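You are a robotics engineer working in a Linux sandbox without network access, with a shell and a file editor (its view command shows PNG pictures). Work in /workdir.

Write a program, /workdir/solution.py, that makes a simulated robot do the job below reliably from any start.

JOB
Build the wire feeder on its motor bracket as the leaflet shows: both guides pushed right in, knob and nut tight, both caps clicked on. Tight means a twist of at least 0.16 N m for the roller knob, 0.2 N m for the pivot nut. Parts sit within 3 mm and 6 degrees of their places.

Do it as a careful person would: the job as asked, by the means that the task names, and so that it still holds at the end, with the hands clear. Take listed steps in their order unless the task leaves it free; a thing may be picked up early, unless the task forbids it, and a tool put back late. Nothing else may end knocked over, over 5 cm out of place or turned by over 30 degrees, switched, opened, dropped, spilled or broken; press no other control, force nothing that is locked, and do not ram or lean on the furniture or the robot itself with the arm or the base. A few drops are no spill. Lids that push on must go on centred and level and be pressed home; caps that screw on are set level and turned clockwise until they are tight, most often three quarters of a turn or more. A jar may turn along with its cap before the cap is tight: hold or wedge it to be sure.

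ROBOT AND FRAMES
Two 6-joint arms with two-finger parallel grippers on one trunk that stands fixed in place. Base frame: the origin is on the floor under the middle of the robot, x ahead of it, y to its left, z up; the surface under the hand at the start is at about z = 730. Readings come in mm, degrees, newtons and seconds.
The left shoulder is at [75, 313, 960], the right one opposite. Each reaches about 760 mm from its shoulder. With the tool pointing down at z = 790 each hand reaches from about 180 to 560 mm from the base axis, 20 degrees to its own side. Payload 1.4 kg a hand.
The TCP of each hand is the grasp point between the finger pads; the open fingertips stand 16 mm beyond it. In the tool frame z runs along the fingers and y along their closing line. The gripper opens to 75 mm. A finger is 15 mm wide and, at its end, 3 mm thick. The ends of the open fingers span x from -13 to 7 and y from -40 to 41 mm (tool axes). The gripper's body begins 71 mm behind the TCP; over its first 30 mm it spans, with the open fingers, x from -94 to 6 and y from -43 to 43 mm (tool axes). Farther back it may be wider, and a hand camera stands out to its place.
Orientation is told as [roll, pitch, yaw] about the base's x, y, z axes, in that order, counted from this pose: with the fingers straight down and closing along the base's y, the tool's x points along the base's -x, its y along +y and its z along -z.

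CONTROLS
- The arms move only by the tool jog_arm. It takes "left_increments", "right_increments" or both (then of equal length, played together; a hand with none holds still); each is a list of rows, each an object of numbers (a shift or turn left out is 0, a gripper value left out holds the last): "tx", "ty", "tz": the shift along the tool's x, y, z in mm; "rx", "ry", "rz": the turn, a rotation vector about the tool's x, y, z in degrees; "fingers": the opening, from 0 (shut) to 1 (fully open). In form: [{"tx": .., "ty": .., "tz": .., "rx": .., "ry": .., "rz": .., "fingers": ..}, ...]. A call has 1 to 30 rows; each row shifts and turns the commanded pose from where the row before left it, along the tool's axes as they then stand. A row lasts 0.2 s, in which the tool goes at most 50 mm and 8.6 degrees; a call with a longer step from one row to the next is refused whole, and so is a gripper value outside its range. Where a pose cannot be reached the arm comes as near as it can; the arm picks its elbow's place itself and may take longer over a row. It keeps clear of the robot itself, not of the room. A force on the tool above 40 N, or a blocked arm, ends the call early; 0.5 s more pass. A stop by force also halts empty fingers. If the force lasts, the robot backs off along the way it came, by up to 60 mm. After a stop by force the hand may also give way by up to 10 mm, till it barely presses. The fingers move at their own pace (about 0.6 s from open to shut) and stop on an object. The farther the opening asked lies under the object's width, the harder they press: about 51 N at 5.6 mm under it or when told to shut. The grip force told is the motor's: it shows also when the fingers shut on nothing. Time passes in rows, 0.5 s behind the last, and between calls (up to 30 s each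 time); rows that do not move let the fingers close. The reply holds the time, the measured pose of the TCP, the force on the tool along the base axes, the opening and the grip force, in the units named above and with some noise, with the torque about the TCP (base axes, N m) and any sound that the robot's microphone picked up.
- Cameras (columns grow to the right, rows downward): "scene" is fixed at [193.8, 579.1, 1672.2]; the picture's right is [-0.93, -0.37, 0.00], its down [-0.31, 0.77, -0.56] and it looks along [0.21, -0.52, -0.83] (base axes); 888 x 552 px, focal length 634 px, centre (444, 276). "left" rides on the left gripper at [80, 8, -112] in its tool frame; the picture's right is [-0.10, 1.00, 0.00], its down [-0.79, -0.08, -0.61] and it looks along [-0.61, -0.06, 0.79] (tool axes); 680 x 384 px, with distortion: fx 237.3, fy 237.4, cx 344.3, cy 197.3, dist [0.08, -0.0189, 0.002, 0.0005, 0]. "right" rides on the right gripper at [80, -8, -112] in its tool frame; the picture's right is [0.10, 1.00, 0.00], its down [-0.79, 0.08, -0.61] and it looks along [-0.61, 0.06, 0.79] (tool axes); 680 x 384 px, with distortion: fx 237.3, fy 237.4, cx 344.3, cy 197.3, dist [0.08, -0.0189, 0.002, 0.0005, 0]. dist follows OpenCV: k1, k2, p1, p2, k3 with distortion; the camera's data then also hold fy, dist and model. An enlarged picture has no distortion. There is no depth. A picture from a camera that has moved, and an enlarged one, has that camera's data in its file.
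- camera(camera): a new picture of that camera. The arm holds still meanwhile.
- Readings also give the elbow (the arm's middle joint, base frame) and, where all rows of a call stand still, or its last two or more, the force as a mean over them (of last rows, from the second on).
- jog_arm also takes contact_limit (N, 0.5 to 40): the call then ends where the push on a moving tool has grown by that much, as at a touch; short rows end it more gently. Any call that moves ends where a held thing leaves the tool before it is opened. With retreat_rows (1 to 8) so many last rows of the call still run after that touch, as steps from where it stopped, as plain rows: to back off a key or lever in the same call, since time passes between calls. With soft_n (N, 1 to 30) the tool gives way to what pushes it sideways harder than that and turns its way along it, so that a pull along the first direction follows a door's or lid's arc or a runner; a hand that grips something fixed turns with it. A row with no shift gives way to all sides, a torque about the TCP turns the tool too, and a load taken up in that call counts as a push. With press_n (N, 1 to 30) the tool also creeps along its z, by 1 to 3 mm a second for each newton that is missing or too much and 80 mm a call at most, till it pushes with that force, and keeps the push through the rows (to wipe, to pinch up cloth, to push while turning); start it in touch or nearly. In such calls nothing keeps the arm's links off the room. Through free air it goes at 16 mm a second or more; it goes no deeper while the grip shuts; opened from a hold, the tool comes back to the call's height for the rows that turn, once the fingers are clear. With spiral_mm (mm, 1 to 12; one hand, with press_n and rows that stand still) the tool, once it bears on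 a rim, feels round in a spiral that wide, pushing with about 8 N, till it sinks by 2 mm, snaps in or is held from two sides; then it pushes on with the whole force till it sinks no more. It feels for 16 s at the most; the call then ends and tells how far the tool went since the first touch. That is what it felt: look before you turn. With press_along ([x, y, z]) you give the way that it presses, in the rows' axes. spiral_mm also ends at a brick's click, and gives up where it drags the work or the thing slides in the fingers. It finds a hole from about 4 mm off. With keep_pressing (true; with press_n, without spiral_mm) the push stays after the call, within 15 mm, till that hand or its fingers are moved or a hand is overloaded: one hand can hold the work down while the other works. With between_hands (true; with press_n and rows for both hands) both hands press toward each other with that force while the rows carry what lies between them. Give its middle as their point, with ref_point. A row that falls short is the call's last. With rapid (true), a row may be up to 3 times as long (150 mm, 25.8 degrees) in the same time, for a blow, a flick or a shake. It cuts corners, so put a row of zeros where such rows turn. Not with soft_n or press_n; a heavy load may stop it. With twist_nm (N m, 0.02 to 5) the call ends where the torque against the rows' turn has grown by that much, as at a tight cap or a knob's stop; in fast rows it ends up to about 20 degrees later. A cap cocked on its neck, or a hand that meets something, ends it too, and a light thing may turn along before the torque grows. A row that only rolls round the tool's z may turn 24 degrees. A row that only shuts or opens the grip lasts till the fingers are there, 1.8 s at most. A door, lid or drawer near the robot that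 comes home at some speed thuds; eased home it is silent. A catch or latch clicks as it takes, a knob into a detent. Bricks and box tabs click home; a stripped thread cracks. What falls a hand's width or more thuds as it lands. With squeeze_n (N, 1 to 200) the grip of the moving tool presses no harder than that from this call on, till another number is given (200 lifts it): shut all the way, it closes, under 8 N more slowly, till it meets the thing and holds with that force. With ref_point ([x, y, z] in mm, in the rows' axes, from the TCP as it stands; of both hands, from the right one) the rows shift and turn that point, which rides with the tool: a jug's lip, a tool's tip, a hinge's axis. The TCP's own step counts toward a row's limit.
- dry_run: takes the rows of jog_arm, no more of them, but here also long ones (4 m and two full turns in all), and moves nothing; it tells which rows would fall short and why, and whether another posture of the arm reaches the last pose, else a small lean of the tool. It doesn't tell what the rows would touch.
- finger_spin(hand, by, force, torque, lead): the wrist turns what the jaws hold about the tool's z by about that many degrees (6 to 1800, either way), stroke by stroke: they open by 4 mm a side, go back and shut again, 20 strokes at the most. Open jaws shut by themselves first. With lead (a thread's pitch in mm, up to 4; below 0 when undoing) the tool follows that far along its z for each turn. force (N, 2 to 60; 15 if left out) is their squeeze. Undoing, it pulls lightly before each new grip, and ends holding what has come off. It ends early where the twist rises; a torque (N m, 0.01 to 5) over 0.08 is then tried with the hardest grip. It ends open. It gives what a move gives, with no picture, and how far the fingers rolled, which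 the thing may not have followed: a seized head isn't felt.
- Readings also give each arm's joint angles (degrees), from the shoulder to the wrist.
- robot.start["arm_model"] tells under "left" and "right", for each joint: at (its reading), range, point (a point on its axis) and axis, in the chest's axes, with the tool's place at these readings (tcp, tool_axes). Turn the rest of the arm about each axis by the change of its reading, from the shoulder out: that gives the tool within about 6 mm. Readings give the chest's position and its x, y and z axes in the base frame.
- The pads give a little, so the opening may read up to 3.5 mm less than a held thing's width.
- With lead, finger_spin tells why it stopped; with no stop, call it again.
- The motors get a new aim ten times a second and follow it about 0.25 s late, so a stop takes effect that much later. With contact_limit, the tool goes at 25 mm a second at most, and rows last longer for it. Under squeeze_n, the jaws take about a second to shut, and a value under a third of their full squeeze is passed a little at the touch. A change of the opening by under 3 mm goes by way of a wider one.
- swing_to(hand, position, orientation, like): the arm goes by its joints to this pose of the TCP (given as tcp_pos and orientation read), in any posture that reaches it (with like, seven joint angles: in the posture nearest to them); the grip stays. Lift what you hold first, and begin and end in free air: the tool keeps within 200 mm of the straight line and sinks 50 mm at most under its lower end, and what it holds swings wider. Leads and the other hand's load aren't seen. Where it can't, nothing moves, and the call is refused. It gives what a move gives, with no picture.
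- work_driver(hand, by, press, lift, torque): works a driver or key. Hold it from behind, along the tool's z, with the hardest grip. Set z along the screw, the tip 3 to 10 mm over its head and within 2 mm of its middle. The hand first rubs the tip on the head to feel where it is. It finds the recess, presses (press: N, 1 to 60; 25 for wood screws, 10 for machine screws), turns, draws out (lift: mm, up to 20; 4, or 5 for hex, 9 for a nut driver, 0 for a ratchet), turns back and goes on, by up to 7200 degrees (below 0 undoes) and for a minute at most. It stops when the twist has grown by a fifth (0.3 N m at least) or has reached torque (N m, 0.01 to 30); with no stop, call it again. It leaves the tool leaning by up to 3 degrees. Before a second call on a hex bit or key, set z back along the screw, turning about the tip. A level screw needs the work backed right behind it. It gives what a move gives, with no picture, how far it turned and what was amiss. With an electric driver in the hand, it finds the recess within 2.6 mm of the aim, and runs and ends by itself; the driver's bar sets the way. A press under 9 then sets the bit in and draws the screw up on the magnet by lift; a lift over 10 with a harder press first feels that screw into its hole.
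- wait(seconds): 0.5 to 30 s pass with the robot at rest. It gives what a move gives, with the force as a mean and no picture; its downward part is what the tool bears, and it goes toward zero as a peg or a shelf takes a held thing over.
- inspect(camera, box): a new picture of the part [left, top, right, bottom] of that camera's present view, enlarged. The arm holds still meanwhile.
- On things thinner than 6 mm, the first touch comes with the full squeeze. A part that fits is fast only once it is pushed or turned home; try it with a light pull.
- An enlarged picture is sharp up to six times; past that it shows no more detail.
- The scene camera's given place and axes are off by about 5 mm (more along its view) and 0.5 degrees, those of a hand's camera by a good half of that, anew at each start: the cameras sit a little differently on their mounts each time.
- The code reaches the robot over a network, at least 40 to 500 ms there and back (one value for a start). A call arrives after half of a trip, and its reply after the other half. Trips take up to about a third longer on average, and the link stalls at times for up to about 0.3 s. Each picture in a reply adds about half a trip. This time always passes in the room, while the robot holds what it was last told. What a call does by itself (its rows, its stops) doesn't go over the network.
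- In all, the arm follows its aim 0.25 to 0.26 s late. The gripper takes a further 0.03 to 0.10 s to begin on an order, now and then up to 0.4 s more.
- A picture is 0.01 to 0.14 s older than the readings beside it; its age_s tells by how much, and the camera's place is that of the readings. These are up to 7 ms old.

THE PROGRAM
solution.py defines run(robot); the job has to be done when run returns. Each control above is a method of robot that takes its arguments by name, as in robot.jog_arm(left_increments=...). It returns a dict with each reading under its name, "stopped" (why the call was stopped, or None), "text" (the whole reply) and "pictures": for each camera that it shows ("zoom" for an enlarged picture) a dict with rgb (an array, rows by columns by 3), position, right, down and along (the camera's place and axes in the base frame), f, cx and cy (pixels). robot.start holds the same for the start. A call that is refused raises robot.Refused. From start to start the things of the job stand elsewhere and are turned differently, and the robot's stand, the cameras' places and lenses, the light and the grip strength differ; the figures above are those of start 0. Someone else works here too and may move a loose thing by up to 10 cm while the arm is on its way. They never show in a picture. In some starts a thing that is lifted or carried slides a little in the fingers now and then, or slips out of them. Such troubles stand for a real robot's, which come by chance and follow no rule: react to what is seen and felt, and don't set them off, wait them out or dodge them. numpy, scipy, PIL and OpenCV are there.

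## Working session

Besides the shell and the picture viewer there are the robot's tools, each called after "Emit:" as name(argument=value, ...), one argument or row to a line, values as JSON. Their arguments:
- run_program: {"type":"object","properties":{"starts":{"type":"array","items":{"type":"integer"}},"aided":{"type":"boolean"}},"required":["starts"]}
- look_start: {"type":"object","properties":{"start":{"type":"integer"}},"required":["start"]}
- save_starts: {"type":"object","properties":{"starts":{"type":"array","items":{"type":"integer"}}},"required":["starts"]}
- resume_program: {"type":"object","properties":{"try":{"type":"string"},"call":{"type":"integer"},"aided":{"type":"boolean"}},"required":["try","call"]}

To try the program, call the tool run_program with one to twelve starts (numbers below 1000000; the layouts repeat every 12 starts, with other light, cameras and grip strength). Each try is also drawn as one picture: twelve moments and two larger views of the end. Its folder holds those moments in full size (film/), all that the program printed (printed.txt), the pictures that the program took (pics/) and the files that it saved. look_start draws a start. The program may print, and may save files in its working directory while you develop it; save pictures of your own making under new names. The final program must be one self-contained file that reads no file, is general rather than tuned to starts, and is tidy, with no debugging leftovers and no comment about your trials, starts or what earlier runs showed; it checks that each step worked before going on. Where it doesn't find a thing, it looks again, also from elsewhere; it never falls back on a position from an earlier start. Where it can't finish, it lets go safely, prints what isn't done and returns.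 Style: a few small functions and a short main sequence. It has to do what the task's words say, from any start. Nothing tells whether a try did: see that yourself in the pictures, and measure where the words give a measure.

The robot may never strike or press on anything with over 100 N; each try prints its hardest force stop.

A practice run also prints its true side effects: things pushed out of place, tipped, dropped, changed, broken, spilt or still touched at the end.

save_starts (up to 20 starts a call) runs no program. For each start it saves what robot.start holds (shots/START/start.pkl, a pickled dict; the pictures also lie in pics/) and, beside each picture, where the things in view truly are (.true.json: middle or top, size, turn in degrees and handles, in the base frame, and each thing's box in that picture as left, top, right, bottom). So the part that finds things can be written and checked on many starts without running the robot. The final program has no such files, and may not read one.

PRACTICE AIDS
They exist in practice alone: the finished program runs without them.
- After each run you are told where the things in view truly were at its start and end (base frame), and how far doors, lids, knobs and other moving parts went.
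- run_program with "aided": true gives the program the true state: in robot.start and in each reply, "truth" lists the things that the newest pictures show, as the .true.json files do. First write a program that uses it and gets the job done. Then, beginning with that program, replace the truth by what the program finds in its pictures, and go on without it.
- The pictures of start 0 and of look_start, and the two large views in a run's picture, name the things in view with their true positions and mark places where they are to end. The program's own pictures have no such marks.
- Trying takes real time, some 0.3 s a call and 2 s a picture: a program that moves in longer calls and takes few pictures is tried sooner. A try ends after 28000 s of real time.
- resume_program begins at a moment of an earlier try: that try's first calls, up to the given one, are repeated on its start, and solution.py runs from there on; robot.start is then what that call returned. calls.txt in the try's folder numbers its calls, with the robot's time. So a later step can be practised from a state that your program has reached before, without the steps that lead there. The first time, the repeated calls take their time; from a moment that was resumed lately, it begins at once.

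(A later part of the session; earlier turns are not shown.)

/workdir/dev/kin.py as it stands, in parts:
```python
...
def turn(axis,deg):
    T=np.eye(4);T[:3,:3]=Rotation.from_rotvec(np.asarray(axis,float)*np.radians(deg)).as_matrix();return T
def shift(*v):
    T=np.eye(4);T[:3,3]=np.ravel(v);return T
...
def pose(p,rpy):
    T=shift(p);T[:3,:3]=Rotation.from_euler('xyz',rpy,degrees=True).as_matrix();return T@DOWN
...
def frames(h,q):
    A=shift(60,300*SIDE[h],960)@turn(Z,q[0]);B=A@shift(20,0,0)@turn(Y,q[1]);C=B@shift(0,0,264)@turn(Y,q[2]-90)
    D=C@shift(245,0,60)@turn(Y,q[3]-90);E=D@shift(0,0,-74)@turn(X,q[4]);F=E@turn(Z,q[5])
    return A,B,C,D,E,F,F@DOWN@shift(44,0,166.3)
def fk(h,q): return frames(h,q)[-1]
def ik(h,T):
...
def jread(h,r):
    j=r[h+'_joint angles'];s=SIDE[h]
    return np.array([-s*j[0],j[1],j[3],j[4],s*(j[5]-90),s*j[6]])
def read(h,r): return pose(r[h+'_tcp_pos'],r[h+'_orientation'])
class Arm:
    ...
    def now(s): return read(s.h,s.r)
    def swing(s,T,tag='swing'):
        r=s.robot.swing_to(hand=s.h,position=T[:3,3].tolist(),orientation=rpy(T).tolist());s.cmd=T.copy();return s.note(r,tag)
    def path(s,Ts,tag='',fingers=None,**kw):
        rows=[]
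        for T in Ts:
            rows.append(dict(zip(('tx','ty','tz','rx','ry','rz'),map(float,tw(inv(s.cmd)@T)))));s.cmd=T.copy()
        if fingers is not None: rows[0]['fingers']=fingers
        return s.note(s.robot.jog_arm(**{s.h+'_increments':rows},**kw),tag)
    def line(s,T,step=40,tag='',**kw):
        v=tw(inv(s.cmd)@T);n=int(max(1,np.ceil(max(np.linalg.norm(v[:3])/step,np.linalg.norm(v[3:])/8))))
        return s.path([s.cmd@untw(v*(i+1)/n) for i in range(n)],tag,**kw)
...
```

View /workdir/dev/v/leaf0.png

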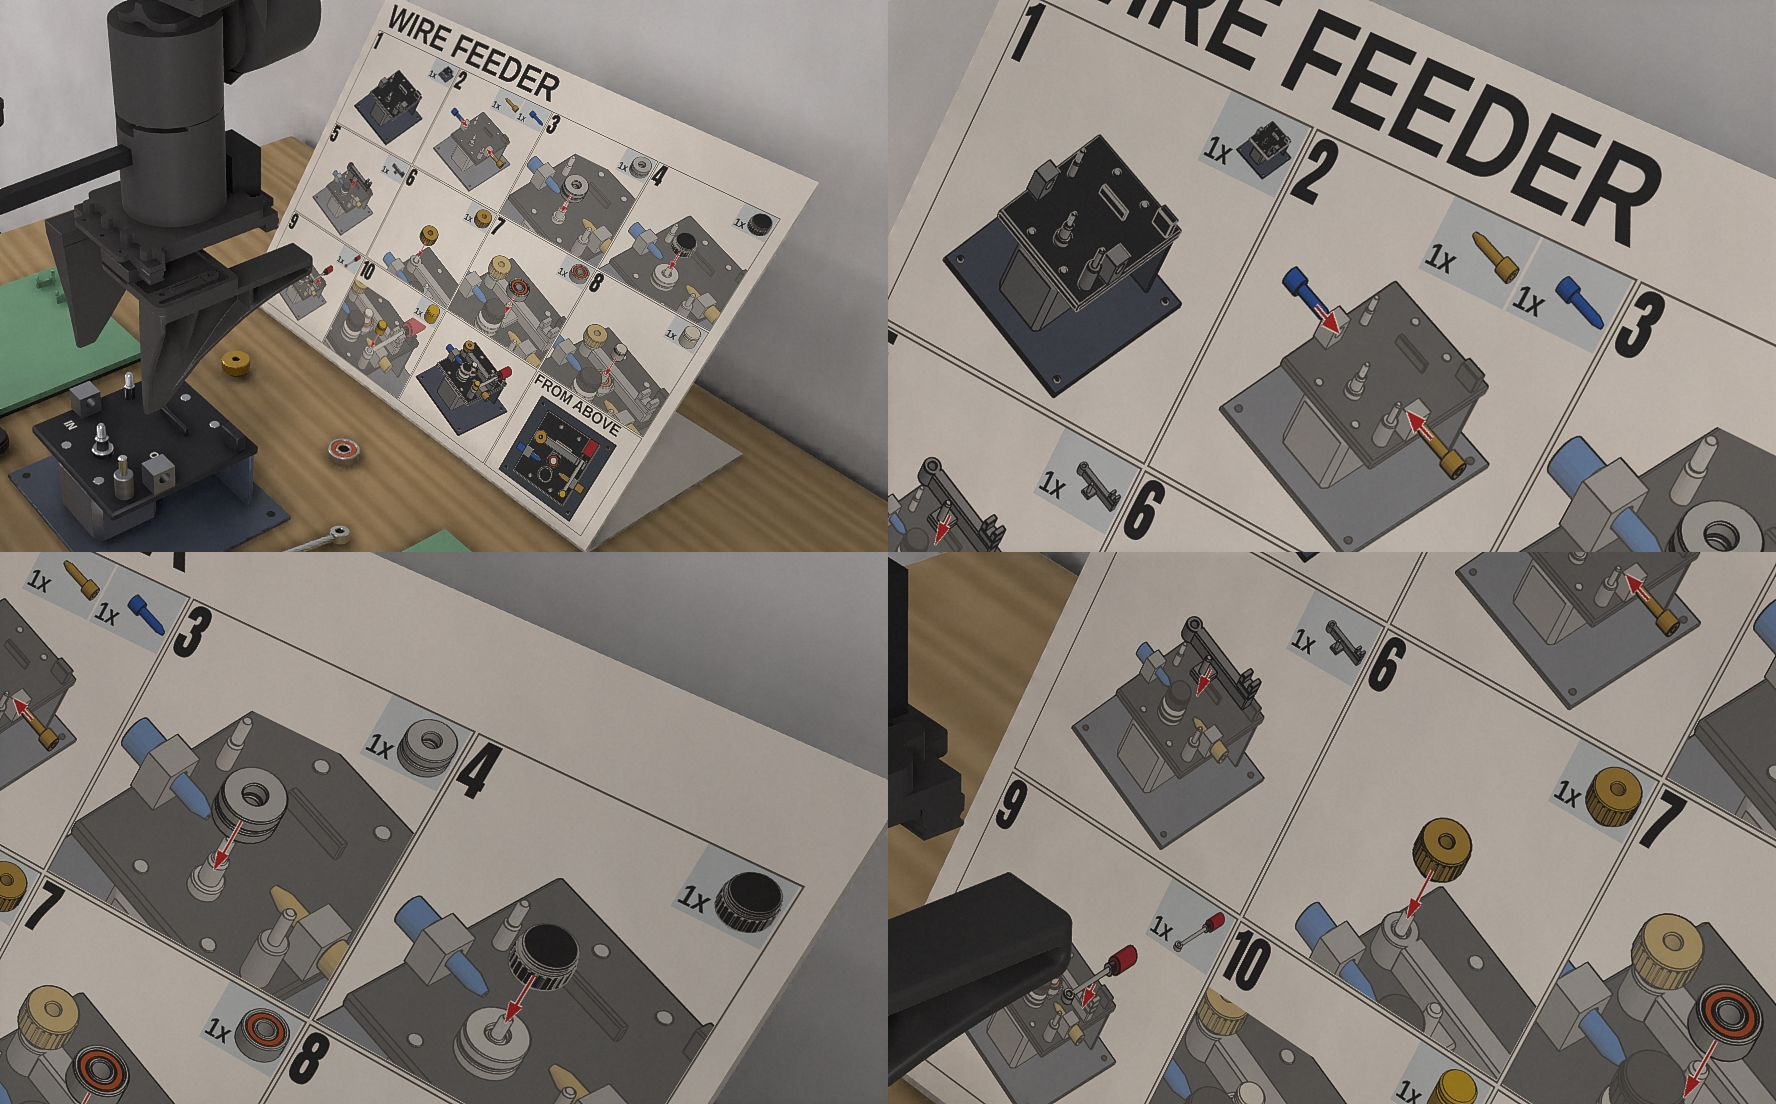

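View /workdir/dev/v/leaf1.png

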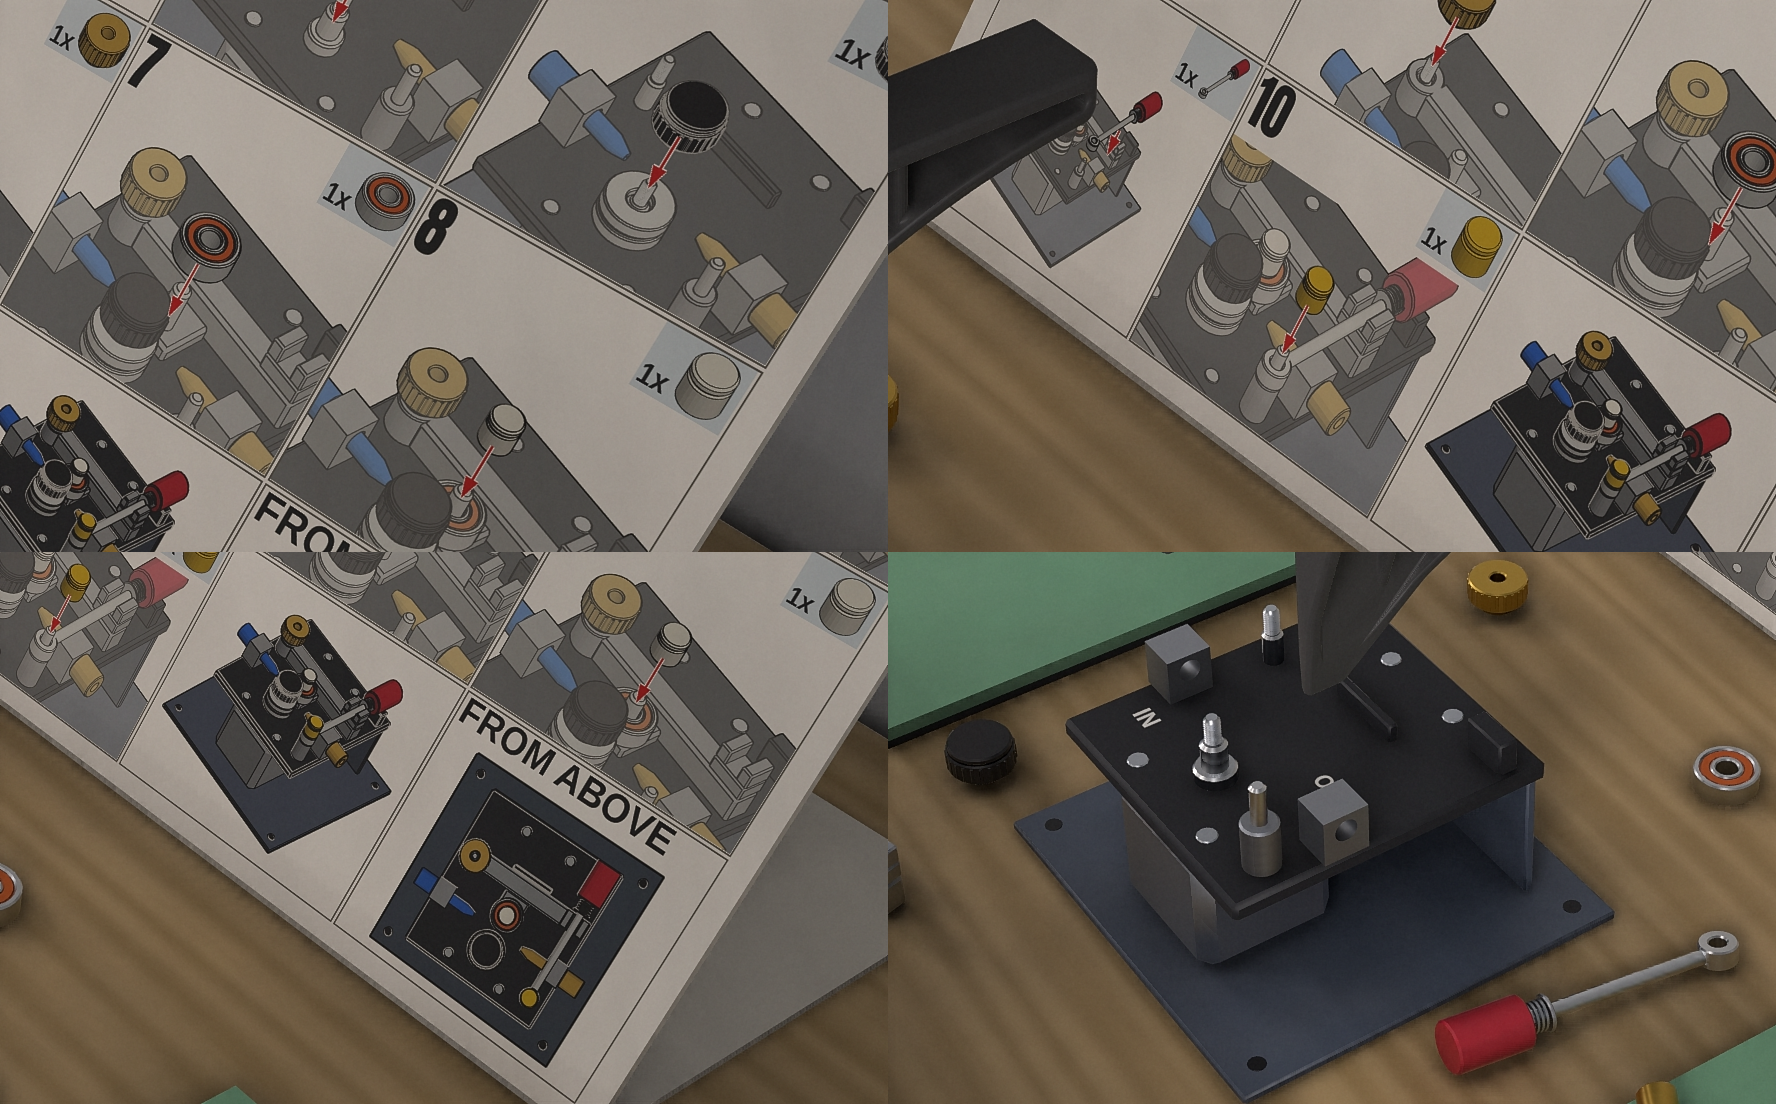

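```bash
cd /workdir && ls runs/005_start0 runs/006_start1 runs/003_start9 | grep -v pics; cat > dev/k1.py <<'E'
from kin import *
import glob
AX=(2,1,1,1,0,2)
def jac(h,q):
    F=frames(h,q);p=F[-1][:3,3]
    return np.array([np.r_[np.cross(f[:3,a],p-f[:3,3])/1000,f[:3,a]] for f,a in zip(F,AX)])
if __name__=='__main__':
  for f in sorted(glob.glob('../runs/00[56]*/*.pkl')):
    L=pickle.load(open(f,'rb'));print(f,type(L),len(L))
    if not isinstance(L,dict): L={'left':L}
    for h,log in L.items():
        D=[];T=[]
        for tag,cmd,r in log:
            q=ik(h,read(h,r));d=ik(h,cmd)-q
            if np.isfinite(d).all(): D.append(d);T.append(jac(h,q)@np.r_[r[h+'_force'],r[h+'_torque']])
        D=np.array(D);T=np.array(T)
        if len(D)<10: continue
        print(h,len(D),'mean',D.mean(0),'sd',D.std(0))
        P=np.array([np.polyfit(D[:,j],T[:,j],1) for j in range(6)]);print('  K Nm/rad',P[:,0]*57.3,'icpt',P[:,1],'res',np.std(T-D*P[:,0]-P[:,1],0))
E
cd dev && python3 k1.py
```

```text
runs/003_start9:
calls.txt
film
film.png
printed.txt
solution.py

runs/005_start0:
calls.txt
film
film.png
log.pkl
printed.txt
solution.py

runs/006_start1:
calls.txt
film
film.png
log.pkl
printed.txt
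solution.py
../runs/005_start0/log.pkl <class 'list'> 47
../runs/005_start1/log.pkl <class 'list'> 47
../runs/005_start2/log.pkl <class 'list'> 47
../runs/006_start1/log.pkl <class 'list'> 77
left 19 mean [-62.37  67.34 -82.11  14.92   7.07  96.85] sd [0.15 1.84 4.   1.64 0.31 0.58]
  K Nm/rad [-11.01   0.23  -0.79   1.68   2.29   0.04] icpt [-12.09  -0.35  -1.76  -0.96  -0.29  -0.05] res [0.12 0.1  0.11 0.08 0.09 0.02]
```

```bash
cd /workdir && head -40 runs/005_start0/solution.py; sed -i "s/L={'left':L}/L={'right':L}/" dev/k1.py; cd dev; python3 k1.py
```

```text
import sys; sys.path.insert(0,'/workdir/dev')
from kin import *
def run(robot):
    t0=time.time(); print('t0',t0)
    rng=np.random.default_rng(1)
    L=Arm(robot,'left');A=Arm(robot,'right')
    L.swing(pose([250,400,980],[0,0,0]))
    T0=pose([400,-100,900],[0,-10,30])
    A.swing(T0)
    for mode in ('plain','jd','jd2','cd'):
        for k in range(10):
            T=shift(rng.normal(size=3)*5)@T0
            q=ik('right',T)
            if mode=='plain': Ts=[T,T]
            if mode=='jd':
                Ts=[fk('right',q+np.array([1,1,-1.5,2,2,2.])*a*(-1)**i) for i,a in enumerate(np.linspace(1,0,9))]
            if mode=='jd2':
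                Ts=[fk('right',q+np.array([1,1,-1.5,2,2,2.])*a*(-1)**i) for i,a in enumerate(np.linspace(.8,0,7)) for _ in range(2)]
            if mode=='cd':
                Ts=[fk('right',q+np.array([1,1,-1.5,2,2,2.])*a) for a in (1,1,.5,.2,0)]
            r=A.path(Ts,mode)
            print(mode,r['time'],A.now[:3,3]-T[:3,3],ik('right',A.now)-q,r['right_force'],r['right_torque'])
    for k in range(6):
        r=A.path([A.cmd]*5,'still');print('still',r['time'],A.now[:3,3]-T[:3,3],ik('right',A.now)-q,r['right_force'],r['right_torque'])
    pickle.dump(A.log,open('log.pkl','wb'))
    print('t1',time.time()-t0)
../runs/005_start0/log.pkl <class 'list'> 47
right 47 mean [-0.08 -0.3  -0.02 -0.15 -0.2  -0.06] sd [0.14 0.51 0.42 0.35 0.43 0.3 ]
  K Nm/rad [-40.48  19.86 -43.35  37.94  -4.16  -5.2 ] icpt [ 0.03  0.04 -0.35 -0.17  0.03  0.  ] res [0.2  0.4  0.94 0.67 0.1  0.03]
../runs/005_start1/log.pkl <class 'list'> 47
right 47 mean [-0.12 -0.2  -0.29 -0.01 -0.26 -0.1 ] sd [0.22 0.54 0.36 0.39 0.21 0.26]
  K Nm/rad [ -24.19   26.47 -122.12   80.74  -10.26   -3.3 ] icpt [ 0.04  0.21 -0.7  -0.13  0.01  0.01] res [0.21 0.41 0.9  0.65 0.1  0.04]
../runs/005_start2/log.pkl <class 'list'> 47
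right 47 mean [-0.04 -0.25 -0.17 -0.06 -0.34 -0.06] sd [0.14 0.53 0.39 0.38 0.3  0.28]
  K Nm/rad [ -24.95   31.21 -112.46   74.77   -4.72   -4.51] icpt [ 0.06  0.15 -0.53 -0.11  0.02  0.  ] res [0.18 0.48 1.13 0.84 0.08 0.04]
../runs/006_start1/log.pkl <class 'list'> 77
right 77 mean [ 0.05 -0.08 -0.13  0.06  0.01  0.06] sd [0.29 0.78 0.37 0.33 0.39 0.44]
  K Nm/rad [-43.62   8.4  -52.08  60.06 -13.09  -2.12] icpt [0.02 0.36 0.38 0.29 0.   0.01] res [0.26 0.78 1.5  1.25 0.1  0.04]
```

```bash
cd /workdir/dev && cat > k2.py <<'E'
from k1 import *
for f in sorted(glob.glob('../runs/00[56]*/*.pkl')):
    log=pickle.load(open(f,'rb'));h='right';A=[];W=[]
    for tag,cmd,r in log:
        q=ik(h,read(h,r));d=ik(h,cmd)-q
        A.append(-inv(jac(h,q))*np.radians(d));W.append(np.r_[r[h+'_force'],r[h+'_torque']])
    A=np.array(A);W=np.array(W)
    for sl in (slice(0,3),slice(3,6)):
        a=A[:,sl].reshape(-1,6);w=W[:,sl].ravel();k=np.linalg.lstsq(a,w,rcond=None)[0]
        print(f,k,W[:,sl].std(0),(w-a@k).reshape(-1,3).std(0))
E
python3 k2.py
```

```text
../runs/005_start0/log.pkl [ 29.92  51.97 -11.38  27.55 -74.53  21.72] [2.65 1.59 0.89] [2.15 1.22 0.93]
../runs/005_start0/log.pkl [-5.49  0.68 -1.66  3.59  2.04  5.04] [0.03 0.05 0.03] [0.03 0.04 0.02]
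../runs/005_start1/log.pkl [ 20.28  61.76  11.75  24.58 -30.14  -3.11] [3.07 2.03 0.91] [1.9  1.3  0.89]
../runs/005_start1/log.pkl [-3.06  2.12 -0.7   2.99  3.34  6.11] [0.03 0.05 0.04] [0.03 0.03 0.03]
../runs/005_start2/log.pkl [ 28.13  62.64  15.15  23.86 -32.08   3.79] [3.53 2.19 1.01] [2.45 1.57 0.94]
../runs/005_start2/log.pkl [-4.42  0.72 -1.86  4.02  3.05  4.56] [0.03 0.05 0.04] [0.02 0.04 0.03]
../runs/006_start1/log.pkl [ 31.21  30.93  19.99 -27.8  -65.47   3.56] [4.35 3.41 1.23] [3.95 2.87 1.21]
../runs/006_start1/log.pkl [-0.31 -0.38 -0.36  2.09  2.45  5.42] [0.04 0.06 0.05] [0.04 0.05 0.03]
```

```bash
cd /workdir && cat > solution.py <<'E'
import sys; sys.path.insert(0,'/workdir/dev')
from kin import *
def run(robot):
    out=open('o.txt','w')
    def P(*a): print(*a,file=out,flush=True)
    rng=np.random.default_rng(1);h='right'
    L=Arm(robot,'left');A=Arm(robot,h)
    L.swing(pose([250,400,980],[0,0,0]))
    T0=pose([330,-30,800],[0,-10,30])
    A.swing(T0);A.path([A.cmd]*3,fingers=0)
    DB=np.array([.35,.9,.3,.3,.45,.5])
    for k in range(8):
        T=shift(rng.normal(size=3)*5)@T0@turn(rng.normal(size=3),2);q=ik(h,T)
        for it in range(4):
            e=q-ik(h,A.now);c=q+DB*np.clip(e/.05,-1,1)
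            r=A.path([fk(h,c)]*2,'bl')
            P(k,it,r['time'],A.now[:3,3]-T[:3,3],'e0',e,'err',q-ik(h,A.now),'lag',c-ik(h,A.now))
    for z in (760,752,749,746,743,740,736,732,728,724,720,715,710,720,730,740,760):
        r=A.line(shift(0,0,z-800)@T0,step=10,tag='press')
        P(z,r['time'],A.now[:3,3],ik(h,A.cmd)-ik(h,A.now),r[h+'_force'],r[h+'_torque'],r['stopped'])
        if r['stopped']: break
    A.swing(T0)
    for n in (5,20):
        A.line(shift(0,0,-45)@T0)
        r=A.path([A.cmd]*10,'pn',press_n=n)
        P('press',n,r['time'],A.now[:3,3],ik(h,A.cmd)-ik(h,A.now),r['text'])
        r=A.path([A.cmd]*3,'pn')
        P('still',n,r['time'],A.now[:3,3],r[h+'_force'])
        r=A.path([shift(0,0,30)@A.cmd]*2,'pn')
        P('up30',n,r['time'],A.now[:3,3],r[h+'_orientation'],r[h+'_force'])
        A.swing(T0)
    r=A.line(shift(0,0,-80)@T0,step=5,contact_limit=6)
    P('contact',r['time'],A.now[:3,3],r['text'])
    r=A.path([shift(0,0,30)@A.cmd]*2,'pn')
    P('up30',n,r['time'],A.now[:3,3],r[h+'_orientation'],r[h+'_force'])
    pickle.dump(A.log,open('log.pkl','wb'))
E
```

```text
(no output)
```

Emit:
run_program(
  starts=[7],
)

```text
start 7: the program ran to its end; ended at 96 s after 65 calls; force stops 0; side effects: none; picture: runs/010_start7/film.png
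truly, at the start (base frame, mm): feed motor bracket middle [508.0, -21.0, 781.0], turned -80.0 degrees; drive roller middle [465.0, 132.0, 741.0], turned -161.0 degrees; inlet guide middle [512.0, 274.0, 746.0], turned 117.0 degrees; outlet guide middle [332.0, -174.0, 746.0], turned 20.0 degrees; pressure arm middle [568.0, 378.0, 744.0], turned -154.0 degrees; pressure bearing middle [591.0, -196.0, 734.0], turned 125.0 degrees; tension lever middle [261.0, -154.0, 738.0], turned -3.0 degrees; roller knob middle [326.0, 113.0, 738.0], turned 152.0 degrees; pivot nut middle [625.0, 182.0, 737.0], turned -2.0 degrees; bearing cap middle [296.0, -380.0, 736.0], turned -9.0 degrees; lever cap middle [368.0, -295.0, 746.0], turned 52.0 degrees; locking peg middle [322.0, -614.0, 747.0], turned -90.0 degrees; castor wheel middle [426.0, -550.0, 746.0], turned to -0.1 degrees (shut 0.0, open 360.0); castor bag middle [433.0, -578.0, 751.0]; castor fork middle [433.0, -570.0, 750.0], turned to -1.6 degrees (shut 0.0, open 360.0); base castor middle [436.0, -589.0, 755.0], turned 174.0 degrees
truly, at the end (base frame, mm): feed motor bracket middle [508.0, -21.0, 781.0], turned -80.0 degrees; drive roller middle [465.0, 132.0, 741.0], turned -161.0 degrees; inlet guide middle [512.0, 274.0, 746.0], turned 117.0 degrees; outlet guide middle [332.0, -174.0, 746.0], turned 20.0 degrees; pressure arm middle [568.0, 378.0, 744.0], turned -154.0 degrees; pressure bearing middle [591.0, -196.0, 734.0], turned 125.0 degrees; tension lever middle [261.0, -154.0, 738.0], turned -3.0 degrees; roller knob middle [326.0, 113.0, 738.0], turned 152.0 degrees; pivot nut middle [625.0, 182.0, 737.0], turned -2.0 degrees; bearing cap middle [296.0, -380.0, 736.0], turned -9.0 degrees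; lever cap middle [368.0, -295.0, 746.0], turned 52.0 degrees; lever parts board middle [395.0, -243.0, 742.0], turned -82.0 degrees; roller parts board middle [460.0, 230.0, 742.0], turned -90.0 degrees
truly, parts that move: castor wheel turns from 0 (shut) to 360 (open) degrees: -0.1 at the start, -0.1 to -0.1 on the way, -0.1 at the end; castor fork turns from 0 (shut) to 360 (open) degrees: -1.6 at the start, -1.6 to -1.6 on the way, -1.6 at the end
STOP stopped in row 15 (right hand): the force on the tool changed by as much as was asked; the commanded pose now lies on the row's line, as far along as the tool got
```

```bash
cd /workdir && cat runs/010_start7/o.txt
```

```text
0 0 6.9 [-1.63 -1.61 -2.55] e0 [-1.2   2.07 -2.58  2.01  2.76 -0.24] err [ 0.01  0.01 -0.69  0.51  0.02  0.13] lag [-0.34  0.91 -0.99  0.81  0.47 -0.37]
0 1 8.3 [-2.23 -1.11 -2.15] e0 [ 0.01  0.01 -0.69  0.51  0.02  0.13] err [-0.15  0.04 -0.63  0.4   0.08 -0.1 ] lag [-0.06  0.18 -0.93  0.7   0.25  0.4 ]
0 2 9.7 [-1.43 -1.91 -2.25] e0 [-0.15  0.04 -0.63  0.4   0.08 -0.1 ] err [ 0.12 -0.   -0.61  0.37 -0.09  0.22] lag [-0.23  0.66 -0.91  0.67  0.36 -0.28]
0 3 11.1 [-2.03 -0.91 -1.65] e0 [ 0.12 -0.   -0.61  0.37 -0.09  0.22] err [-0.2   0.02 -0.47  0.22  0.17 -0.15] lag [ 0.15  0.01 -0.77  0.52 -0.28  0.35]
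1 0 12.5 [ 0.38  0.09 -1.12] e0 [ 1.57 -1.53  1.99 -1.54 -3.64 -2.09] err [ 0.   -0.32  0.25 -0.09  0.04 -0.1 ] lag [ 0.35 -1.22  0.55 -0.39 -0.41 -0.6 ]
1 1 13.9 [-0.02 -0.61 -0.82] e0 [ 0.   -0.32  0.25 -0.09  0.04 -0.1 ] err [ 0.11 -0.03 -0.18  0.18 -0.11 -0.02] lag [ 0.12 -0.93  0.12 -0.12  0.26 -0.52]
1 2 15.3 [-0.52 -1.01 -0.52] e0 [ 0.11 -0.03 -0.18  0.18 -0.11 -0.02] err [-0.02 -0.02 -0.11 -0.06  0.14 -0.08] lag [ 0.33 -0.5  -0.41  0.24 -0.31 -0.25]
1 3 16.6 [ 0.78  0.09 -0.62] e0 [-0.02 -0.02 -0.11 -0.06  0.14 -0.08] err [ 0.1  -0.05 -0.08  0.3  -0.03  0.08] lag [-0.03 -0.33 -0.38  0.    0.42 -0.42]
2 0 18.2 [-1.12 -0.49 -0.99] e0 [ 0.25  0.02  0.93 -0.61 -0.65  1.6 ] err [-0.14 -0.03 -0.21  0.09  0.15 -0.06] lag [ 0.21  0.38  0.09 -0.21 -0.3   0.44]
2 1 19.6 [-0.62 -0.99 -0.69] e0 [-0.14 -0.03 -0.21  0.09  0.15 -0.06] err [ 0.1   0.06 -0.28  0.13 -0.1   0.19] lag [-0.25 -0.56 -0.58  0.43  0.35 -0.31]
2 2 21.0 [-1.52 -0.49 -0.79] e0 [ 0.1   0.06 -0.28  0.13 -0.1   0.19] err [-0.17 -0.11 -0.03 -0.2   0.08 -0.22] lag [ 0.18  0.79 -0.33  0.1  -0.37  0.28]
2 3 22.4 [-0.02 -0.69 -0.29] e0 [-0.17 -0.11 -0.03 -0.2   0.08 -0.22] err [ 0.14 -0.01 -0.06 -0.03 -0.08  0.26] lag [-0.21 -0.91 -0.26 -0.33  0.37 -0.24]
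3 0 23.8 [-0.59 -1.41 -2.64] e0 [-1.17  1.11 -2.52  3.23  2.47 -1.11] err [ 0.12 -0.28 -0.25  0.22 -0.01  0.18] lag [-0.23  0.62 -0.55  0.52  0.44 -0.32]
3 1 25.2 [-0.79  0.09  0.06] e0 [ 0.12 -0.28 -0.25  0.22 -0.01  0.18] err [-0.18  0.14 -0.22  0.14  0.15 -0.23] lag [ 0.17 -0.76 -0.52  0.44  0.09  0.27]
3 2 26.6 [-0.29 -1.01 -0.84] e0 [-0.18  0.14 -0.22  0.14  0.15 -0.23] err [ 0.09 -0.08 -0.09 -0.03  0.02  0.2 ] lag [-0.26  0.82 -0.39  0.27  0.47 -0.3 ]
3 3 27.9 [-0.79  0.39  0.56] e0 [ 0.09 -0.08 -0.09 -0.03  0.02  0.2 ] err [-0.12  0.12 -0.06 -0.04 -0.07 -0.2 ] lag [ 0.23 -0.78 -0.36 -0.25  0.15  0.3 ]
4 0 29.4 [ 0.76 -0.65  1.57] e0 [ 0.31 -3.72  6.6  -4.99 -0.41  1.03] err [ 0.14  0.2   0.11 -0.27 -0.   -0.17] lag [ 0.49 -0.7   0.41 -0.57 -0.45  0.33]
4 1 30.7 [-1.14  0.05 -0.03] e0 [ 0.14  0.2   0.11 -0.27 -0.   -0.17] err [-0.12  0.01 -0.02 -0.16 -0.01  0.08] lag [ 0.23  0.91  0.28 -0.46 -0.04 -0.42]
4 2 32.1 [ 0.36 -1.25  0.17] e0 [-0.12  0.01 -0.02 -0.16 -0.01  0.08] err [ 0.19  0.    0.04 -0.21 -0.04 -0.12] lag [-0.16  0.12 -0.09 -0.51 -0.15  0.38]
4 3 33.5 [-0.74  0.25  0.37] e0 [ 0.19  0.    0.04 -0.21 -0.04 -0.12] err [-0.11  0.05  0.01 -0.14 -0.   -0.02] lag [ 0.24  0.14  0.24 -0.44 -0.41 -0.52]
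5 0 34.9 [-1.39 -0.74 -2.61] e0 [-0.35  5.46 -8.86  5.4  -4.51 -0.84] err [-0.01 -0.19 -0.36  0.33 -0.12  0.03] lag [-0.36  0.71 -0.66  0.63 -0.57 -0.47]
5 1 36.3 [-0.69 -0.24 -1.81] e0 [-0.01 -0.19 -0.36  0.33 -0.12  0.03] err [-0.05 -0.2  -0.13  0.18 -0.01 -0.03] lag [-0.11 -1.1  -0.43  0.48 -0.46  0.25]
5 2 37.7 [ 0.01 -0.24 -1.11] e0 [-0.05 -0.2  -0.13  0.18 -0.01 -0.03] err [ 0.02 -0.14 -0.05  0.13  0.02 -0.  ] lag [-0.31 -1.04 -0.35  0.43 -0.04 -0.34]
5 3 39.1 [-1.89  0.86 -0.61] e0 [ 0.02 -0.14 -0.05  0.13  0.02 -0.  ] err [-0.29  0.02 -0.21  0.11  0.04  0.11] lag [-0.18 -0.88 -0.48  0.41  0.26  0.1 ]
6 0 40.5 [ 0.57 -2.06 -0.54] e0 [-0.12 -5.92  9.09 -7.87  2.85  2.91] err [ 0.16  0.03 -0.2   0.05  0.28 -0.05] lag [-0.19 -0.87  0.1  -0.25  0.73  0.45]
6 1 41.8 [-1.13 -0.36 -1.14] e0 [ 0.16  0.03 -0.2   0.05  0.28 -0.05] err [-0.16 -0.09 -0.15  0.05  0.18  0.07] lag [ 0.19  0.52 -0.45  0.35  0.63 -0.39]
6 2 43.2 [ 0.17 -1.46 -0.74] e0 [-0.16 -0.09 -0.15  0.05  0.18  0.07] err [ 0.19 -0.04 -0.13  0.02 -0.02  0.02] lag [-0.16 -0.94 -0.43  0.32  0.43  0.52]
6 3 44.6 [-1.03 -0.06 -0.54] e0 [ 0.19 -0.04 -0.13  0.02 -0.02  0.02] err [-0.15  0.02 -0.18  0.09  0.09 -0.04] lag [ 0.2  -0.67 -0.48  0.23 -0.11  0.16]
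7 0 46.0 [-0.24  0.12 -1.31] e0 [-0.32  2.79 -4.48  4.07  0.73 -0.35] err [ 0.01  0.1  -0.52  0.72 -0.08  0.1 ] lag [-0.34  1.   -0.82  1.02  0.37 -0.4 ]
7 1 47.4 [-1.14 -0.68 -3.51] e0 [ 0.01  0.1  -0.52  0.72 -0.08  0.1 ] err [-0.12 -0.47 -0.16  0.26  0.13 -0.14] lag [-0.05  0.43 -0.46  0.56 -0.32  0.36]
7 2 48.8 [-0.64 -0.28 -2.31] e0 [-0.12 -0.47 -0.16  0.26  0.13 -0.14] err [ 0.07 -0.29 -0.13  0.22 -0.16  0.36] lag [-0.28 -1.19 -0.43  0.52  0.29 -0.14]
7 3 50.2 [-1.34  0.82 -2.11] e0 [ 0.07 -0.29 -0.13  0.22 -0.16  0.36] err [-0.2  -0.26 -0.13  0.29 -0.12 -0.17] lag [ 0.15 -1.16 -0.43  0.59 -0.57  0.33]
760 52.2 [331.9 -28.7 765.7] [-0.    0.67  0.42 -0.68  0.01 -0.51] [-0.5, -1.0, 2.1] [-0.04, 0.0, 0.03] None
752 53.4 [332.9 -28.3 757.4] [ 0.06  0.49  0.68 -0.76  0.02 -0.47] [-0.9, 0.1, 1.8] [-0.07, 0.05, 0.04] None
749 54.6 [333.1 -28.  754.5] [ 0.05  0.45  0.79 -0.83  0.   -0.56] [-0.6, -0.3, 1.8] [-0.04, 0.04, 0.05] None
746 55.8 [332.1 -28.  751.3] [-0.05  0.55  0.54 -0.69  0.02 -0.46] [-1.6, -2.9, 2.3] [-0.04, 0.04, 0.04] None
743 57.0 [332.8 -28.5 748.5] [ 0.07  0.57  0.58 -0.74  0.02 -0.48] [-0.8, 0.8, 2.0] [-0.05, 0.06, 0.05] None
740 58.1 [332.7 -28.3 747.3] [ 0.05  0.75  0.76 -1.21 -0.   -0.46] [-2.4, -1.7, 4.7] [0.07, -0.06, 0.03] None
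736 59.3 [332.5 -28.2 747.1] [ 0.02  1.33  0.81 -1.83 -0.02 -0.52] [-0.3, -1.1, 7.6] [0.0, 0.04, 0.0] None
732 60.5 [332.4 -28.1 746.9] [-0.    1.9   0.87 -2.46 -0.01 -0.5 ] [-1.8, -1.0, 8.8] [-0.02, 0.06, 0.03] None
728 61.7 [332.4 -28.1 746.8] [-0.    2.49  0.92 -3.1  -0.01 -0.5 ] [-1.7, -1.7, 11.0] [-0.03, 0.04, 0.03] None
724 62.9 [332.6 -28.5 746.5] [ 0.06  3.08  0.9  -3.68 -0.01 -0.47] [-2.8, -2.9, 13.3] [-0.01, 0.02, -0.01] None
720 64.1 [332.4 -28.3 746.3] [ 0.02  3.68  0.92 -4.29  0.   -0.43] [-3.0, -2.2, 16.1] [-0.06, 0.12, 0.01] None
715 65.3 [332.6 -28.6 746. ] [ 0.07  4.43  0.9  -5.01 -0.01 -0.48] [-5.6, -5.9, 18.7] [-0.03, 0.0, -0.03] None
710 66.5 [332.2 -28.1 745.9] [-0.02  5.2   0.9  -5.79  0.01 -0.39] [-4.2, -5.9, 20.6] [-0.03, 0.0, 0.03] None
720 67.7 [331.8 -27.9 746.3] [-0.08  3.7   0.87 -4.26  0.   -0.42] [-3.5, -4.3, 15.9] [0.03, -0.04, 0.03] None
730 68.8 [332.1 -28.  746.9] [-0.04  2.23  0.85 -2.77 -0.01 -0.46] [-0.2, -0.7, 10.5] [-0.05, -0.06, 0.01] None
740 70.0 [332.2 -28.1 747.4] [-0.02  0.8   0.7  -1.19 -0.01 -0.48] [1.0, 0.3, 4.4] [-0.07, 0.0, 0.05] None
760 71.4 [330.3 -30.7 753.7] [ 0.04 -1.07  0.14  0.61  0.05 -0.42] [1.4, 0.4, -2.9] [0.08, -0.06, -0.02] None
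press 5 77.0 [332.9 -28.1 747. ] [ 0.05 -1.71  0.86  0.84  0.04 -0.34] time: 77.0
left_tcp_pos: [248.3, 400.8, 979.7]
left_orientation: [0.3, 0.8, 0.5]
left_force: [1.1, 0.9, 0.6]
left_mean force: [1.36, 0.29, 0.44]
left_torque: [0.02, 0.08, 0.04]
left_gripper_width: 75.0
left_gripper_force: 0.0
left_joint angles: [-23.2, -3.5, 0.0, 108.2, 75.9, 90.6, -22.7]
left_elbow: [64.0, 301.9, 1223.8]
right_tcp_pos: [332.9, -28.1, 747.0]
right_orientation: [-0.1, -10.0, 30.3]
right_force: [-3.9, -3.4, 6.8]
right_mean force: [-2.39, -2.28, 5.01]
right_torque: [0.06, -0.09, 0.01]
right_gripper_width: 0.0
right_gripper_force: 34.9
right_joint angles: [44.4, 41.9, 0.0, 102.8, 25.6, 92.5, 13.9]
right_elbow: [199.8, -163.0, 1157.1]
right joints allow a turn about the tool's z of: [100.0, -140.0]
chest position: [-0.2, 0.1, 960.1]
chest axes: [[1.0, 0.0, 0.0001], [0.0, 1.0, 0.0], [-0.0001, 0.0, 1.0]]
still 5 78.6 [332.9 -28.1 747. ] [-3.8, -4.1, 6.8]
up30 5 80.0 [329.3 -31.7 754.5] [-0.5, -8.5, 30.5] [0.5, -0.2, -2.4]
press 20 85.7 [332.8 -29.  746.2] [ 0.13 -2.51  2.15 -0.79  0.08 -0.18] time: 85.7
left_tcp_pos: [248.3, 400.8, 979.7]
left_orientation: [0.3, 0.8, 0.5]
left_force: [0.7, 1.4, -0.3]
left_mean force: [0.96, 0.21, 0.22]
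left_torque: [0.02, 0.04, 0.01]
left_gripper_width: 75.0
left_gripper_force: 0.1
left_joint angles: [-23.2, -3.5, 0.0, 108.2, 75.9, 90.6, -22.7]
left_elbow: [63.9, 301.0, 1223.9]
right_tcp_pos: [332.8, -29.0, 746.2]
right_orientation: [-0.4, -8.9, 30.1]
right_force: [-4.8, -5.9, 18.2]
right_mean force: [-5.43, -5.0, 12.57]
right_torque: [-0.02, -0.01, -0.03]
right_gripper_width: 0.0
right_gripper_force: 34.7
right_joint angles: [44.3, 42.7, 0.0, 101.5, 27.2, 92.5, 14.1]
right_elbow: [202.1, -161.1, 1154.1]
right joints allow a turn about the tool's z of: [100.0, -140.0]
chest position: [-0.3, 0.1, 960.1]
chest axes: [[1.0, 0.0, 0.0003], [0.0, 1.0, 0.0], [-0.0003, 0.0, 1.0]]
still 20 87.3 [332.8 -28.9 746.2] [-6.0, -5.6, 18.7]
up30 20 88.6 [330.3 -29.8 747.3] [-0.4, -8.6, 30.3] [0.9, -0.1, 2.9]
contact 93.9 [332.7 -27.7 747.7] time: 93.9
left_tcp_pos: [247.8, 400.9, 979.5]
left_orientation: [0.3, 0.9, 0.5]
left_force: [1.0, -0.2, 0.3]
left_torque: [0.01, 0.06, 0.0]
left_gripper_width: 75.0
left_gripper_force: 0.0
left_joint angles: [-23.1, -3.5, 0.0, 108.3, 76.0, 90.6, -22.7]
left_elbow: [63.0, 301.1, 1224.0]
right_tcp_pos: [332.7, -27.7, 747.7]
right_orientation: [0.1, -10.5, 30.2]
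right_force: [2.3, 1.5, -0.7]
right_torque: [-0.04, 0.07, 0.03]
right_gripper_width: 0.0
right_gripper_force: 34.6
right_joint angles: [44.4, 41.5, 0.0, 103.4, 24.9, 92.5, 14.0]
right_elbow: [198.9, -163.8, 1157.9]
right joints allow a turn about the tool's z of: [100.0, -140.0]
chest position: [-0.1, 0.1, 960.1]
chest axes: [[1.0, 0.0, 0.0], [0.0, 1.0, 0.0], [0.0, 0.0, 1.0]]
stopped in row 15 (right hand): the force on the tool changed by as much as was asked; the commanded pose now lies on the row's line, as far along as the tool got
up30 20 95.3 [327.  -33.3 767.3] [-0.3, -9.0, 30.3] [0.7, 0.0, -2.5]
```

```bash
cd /workdir/dev && cat > k2.py <<'E'
from k1 import *
log=pickle.load(open('../runs/010_start7/log.pkl','rb'));h='right'
E=np.array([np.r_[ik(h,read(h,r))-jread(h,r),tw(read(h,r))[:3]-fk(h,jread(h,r))[:3,3],np.array(r[h+'_elbow'])-frames(h,jread(h,r))[2][:3,3]] for t,c,r in log]);print(E.mean(0),E.std(0),sep='\n')
for t,c,r in log:
    if t in('press',):
        q=jread(h,r);print(ik(h,c)-q,jac(h,q)@np.r_[r[h+'_force'],r[h+'_torque']],r[h+'_elbow'])
for t,c,r in log[2:22]:
        q=jread(h,r);print(q,ik(h,c)-q,jac(h,q)@np.r_[r[h+'_force'],r[h+'_torque']])
E
python3 k2.py
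```

```text
[-0.   -0.   -0.   -0.    0.    0.01  0.01  0.01  0.01 -0.1   0.06  0.09]
[0.04 0.04 0.05 0.06 0.04 0.04 0.26 0.22 0.25 0.3  0.35 0.3 ]
[ 0.06  0.58  0.47 -0.74 -0.08 -0.55] [-0.11 -0.53  0.03  0.29 -0.08  0.06] [193.0, -170.0, 1166.0]
[ 0.06  0.5   0.65 -0.83  0.02 -0.55] [ 0.31 -0.46 -0.03  0.23  0.11  0.02] [196.0, -167.0, 1162.0]
[ 0.06  0.42  0.74 -0.85  0.02 -0.55] [ 0.13 -0.47 -0.03  0.21  0.05  0.05] [197.1, -166.3, 1161.0]
[-0.04  0.45  0.62 -0.76  0.02 -0.45] [-0.31 -0.12  0.91  0.83 -0.14  0.12] [198.1, -164.8, 1159.1]
[ 0.06  0.59  0.59 -0.67  0.02 -0.45] [ 0.49 -0.65 -0.3   0.08  0.21  0.  ] [199.0, -163.9, 1158.1]
[ 0.06  0.83  0.66 -1.08  0.02 -0.45] [ 0.22 -1.19  0.21  0.62  0.11  0.04] [199.0, -163.1, 1158.1]
[-0.04  1.32  0.74 -1.75  0.02 -0.45] [-0.22 -2.53 -1.01  0.27 -0.04  0.03] [199.0, -163.1, 1158.1]
[-0.04  1.92  0.8  -2.41  0.02 -0.45] [ 0.25 -2.73 -0.79  0.54  0.15  0.03] [198.8, -162.9, 1157.0]
[-0.04  2.52  0.85 -3.06  0.02 -0.45] [ 0.03 -3.45 -1.05  0.64  0.04  0.06] [198.8, -162.9, 1157.0]
[ 0.06  3.14  0.89 -3.71  0.02 -0.45] [-0.04 -3.97 -0.84  1.01  0.03  0.04] [200.0, -163.0, 1157.1]
[-0.04  3.66  0.91 -4.25  0.02 -0.45] [ 0.23 -4.96 -1.4   1.03  0.18  0.02] [200.0, -163.0, 1157.1]
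[ 0.06  4.44  0.92 -5.05  0.02 -0.45] [-0.12 -5.06 -0.17  2.01 -0.01  0.07] [200.0, -163.0, 1157.1]
[-0.04  5.14  0.9  -5.83  0.02 -0.45] [-0.43 -5.95 -0.93  1.78 -0.16  0.16] [200.0, -163.0, 1157.1]
[-0.14  3.66  0.91 -4.35  0.02 -0.45] [-0.18 -4.66 -0.78  1.31 -0.05  0.11] [199.0, -163.0, 1157.2]
[-0.04  2.22  0.83 -2.74  0.02 -0.45] [-0.13 -3.7  -1.74  0.15 -0.1   0.05] [199.0, -163.0, 1157.2]
[-0.04  0.83  0.66 -1.18  0.02 -0.45] [-0.14 -1.75 -1.16 -0.18 -0.11  0.07] [198.9, -162.9, 1158.0]
[ 0.06 -1.02  0.07  0.56  0.02 -0.45] [-0.29  0.68 -0.07 -0.42 -0.11 -0.01] [197.0, -166.1, 1161.0]
[ 43.4  35.9  99.1  36.6   0.6 -14.2] [-0.37  0.93 -1.    0.78  0.51 -0.39] [0.23 0.29 1.52 1.11 0.08 0.04]
[ 43.6  35.9  99.   36.7   0.5 -14. ] [-0.12  0.17 -0.9   0.68  0.32  0.41] [ 0.18  0.82  0.9   0.32  0.04 -0.01]
[ 43.3  36.   99.   36.7   0.7 -14.3] [-0.27  0.59 -0.9   0.68  0.41 -0.29] [0.14 0.74 1.75 1.1  0.02 0.07]
[ 43.6  35.9  98.9  36.8   0.5 -13.9] [ 0.13  0.02 -0.8   0.58 -0.29  0.31] [-0.32  0.47  0.95  0.54 -0.11  0.06]
[ 45.1  34.7 100.5  35.5  -3.2 -15.9] [ 0.39 -1.22  0.65 -0.48 -0.4  -0.63] [-0.21 -0.35 -1.36 -0.99 -0.05 -0.01]
[ 45.   34.4 101.   35.2  -3.  -16. ] [ 0.16 -0.92  0.15 -0.18  0.22 -0.53] [-0.24 -0.55 -1.5  -0.98 -0.14  0.02]
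[ 45.2  34.4 101.   35.4  -3.3 -16. ] [ 0.29 -0.5  -0.45  0.22 -0.3  -0.2 ] [-0.12 -0.04 -1.62 -1.36 -0.09  0.01]
[ 45.   34.4 100.9  35.   -3.2 -16.1] [ 0.01 -0.31 -0.35  0.02  0.5  -0.43] [ 0.02 -0.24 -0.55 -0.33 -0.03  0.04]
[ 45.4  34.4 102.2  34.2  -3.9 -14.4] [ 0.24  0.46 -0.03 -0.09 -0.31  0.39] [ 0.1  -0.32 -1.08 -0.69  0.09 -0.02]
[ 45.2  34.4 102.2  34.3  -3.6 -14.7] [-0.26 -0.57 -0.63  0.41  0.29 -0.31] [ 0.04  0.49  0.24 -0.06  0.01  0.03]
[ 45.4  34.5 101.9  34.6  -3.8 -14.3] [ 0.24  0.85 -0.33  0.11 -0.41  0.29] [-0.12  0.19  1.09  0.8   0.    0.02]
[ 45.1  34.4 101.9  34.4  -3.6 -14.7] [-0.16 -0.85 -0.23 -0.29  0.29 -0.31] [ 0.1  -0.27 -0.76 -0.51 -0.02  0.03]
[ 43.9  35.9  99.7  37.4  -1.2 -16.1] [-0.26  0.57 -0.59  0.57  0.44 -0.27] [ 0.15  1.13  2.84  1.81 -0.02  0.07]
[ 44.2  35.4  99.6  37.6  -1.4 -15.7] [ 0.14 -0.73 -0.49  0.37  0.13  0.33] [ 0.06  0.21 -0.91 -0.94  0.06 -0.12]
[ 43.9  35.6  99.5  37.7  -1.3 -16.1] [-0.26  0.87 -0.39  0.27  0.54 -0.27] [ 0.16  0.26  1.33  1.02 -0.02  0.07]
[ 44.1  35.5  99.4  37.8  -1.2 -15.7] [ 0.24 -0.83 -0.29 -0.34  0.21  0.33] [ 0.05  0.56  0.3  -0.07  0.   -0.01]
[ 44.3  31.6 105.9  33.   -1.6 -14.5] [ 0.47 -0.78  0.47 -0.58 -0.4   0.35] [-0.15 -0.1  -0.85 -0.68 -0.02 -0.12]
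[ 44.6  31.7 106.   33.   -1.6 -14.8] [ 0.17  0.92  0.37 -0.58  0.02 -0.35] [-0.48 -0.13  0.21  0.26 -0.23  0.1 ]
[ 44.3  31.7 106.   33.   -1.6 -14.6] [-0.23  0.14 -0.06 -0.58 -0.06  0.45] [ 0.34  0.34  1.08  0.73  0.22 -0.07]
[ 44.5  31.7 106.1  32.8  -1.6 -14.6] [ 0.27  0.11  0.19 -0.38 -0.36 -0.55] [ 0.1  -0.6  -1.06 -0.56  0.05 -0.01]
```

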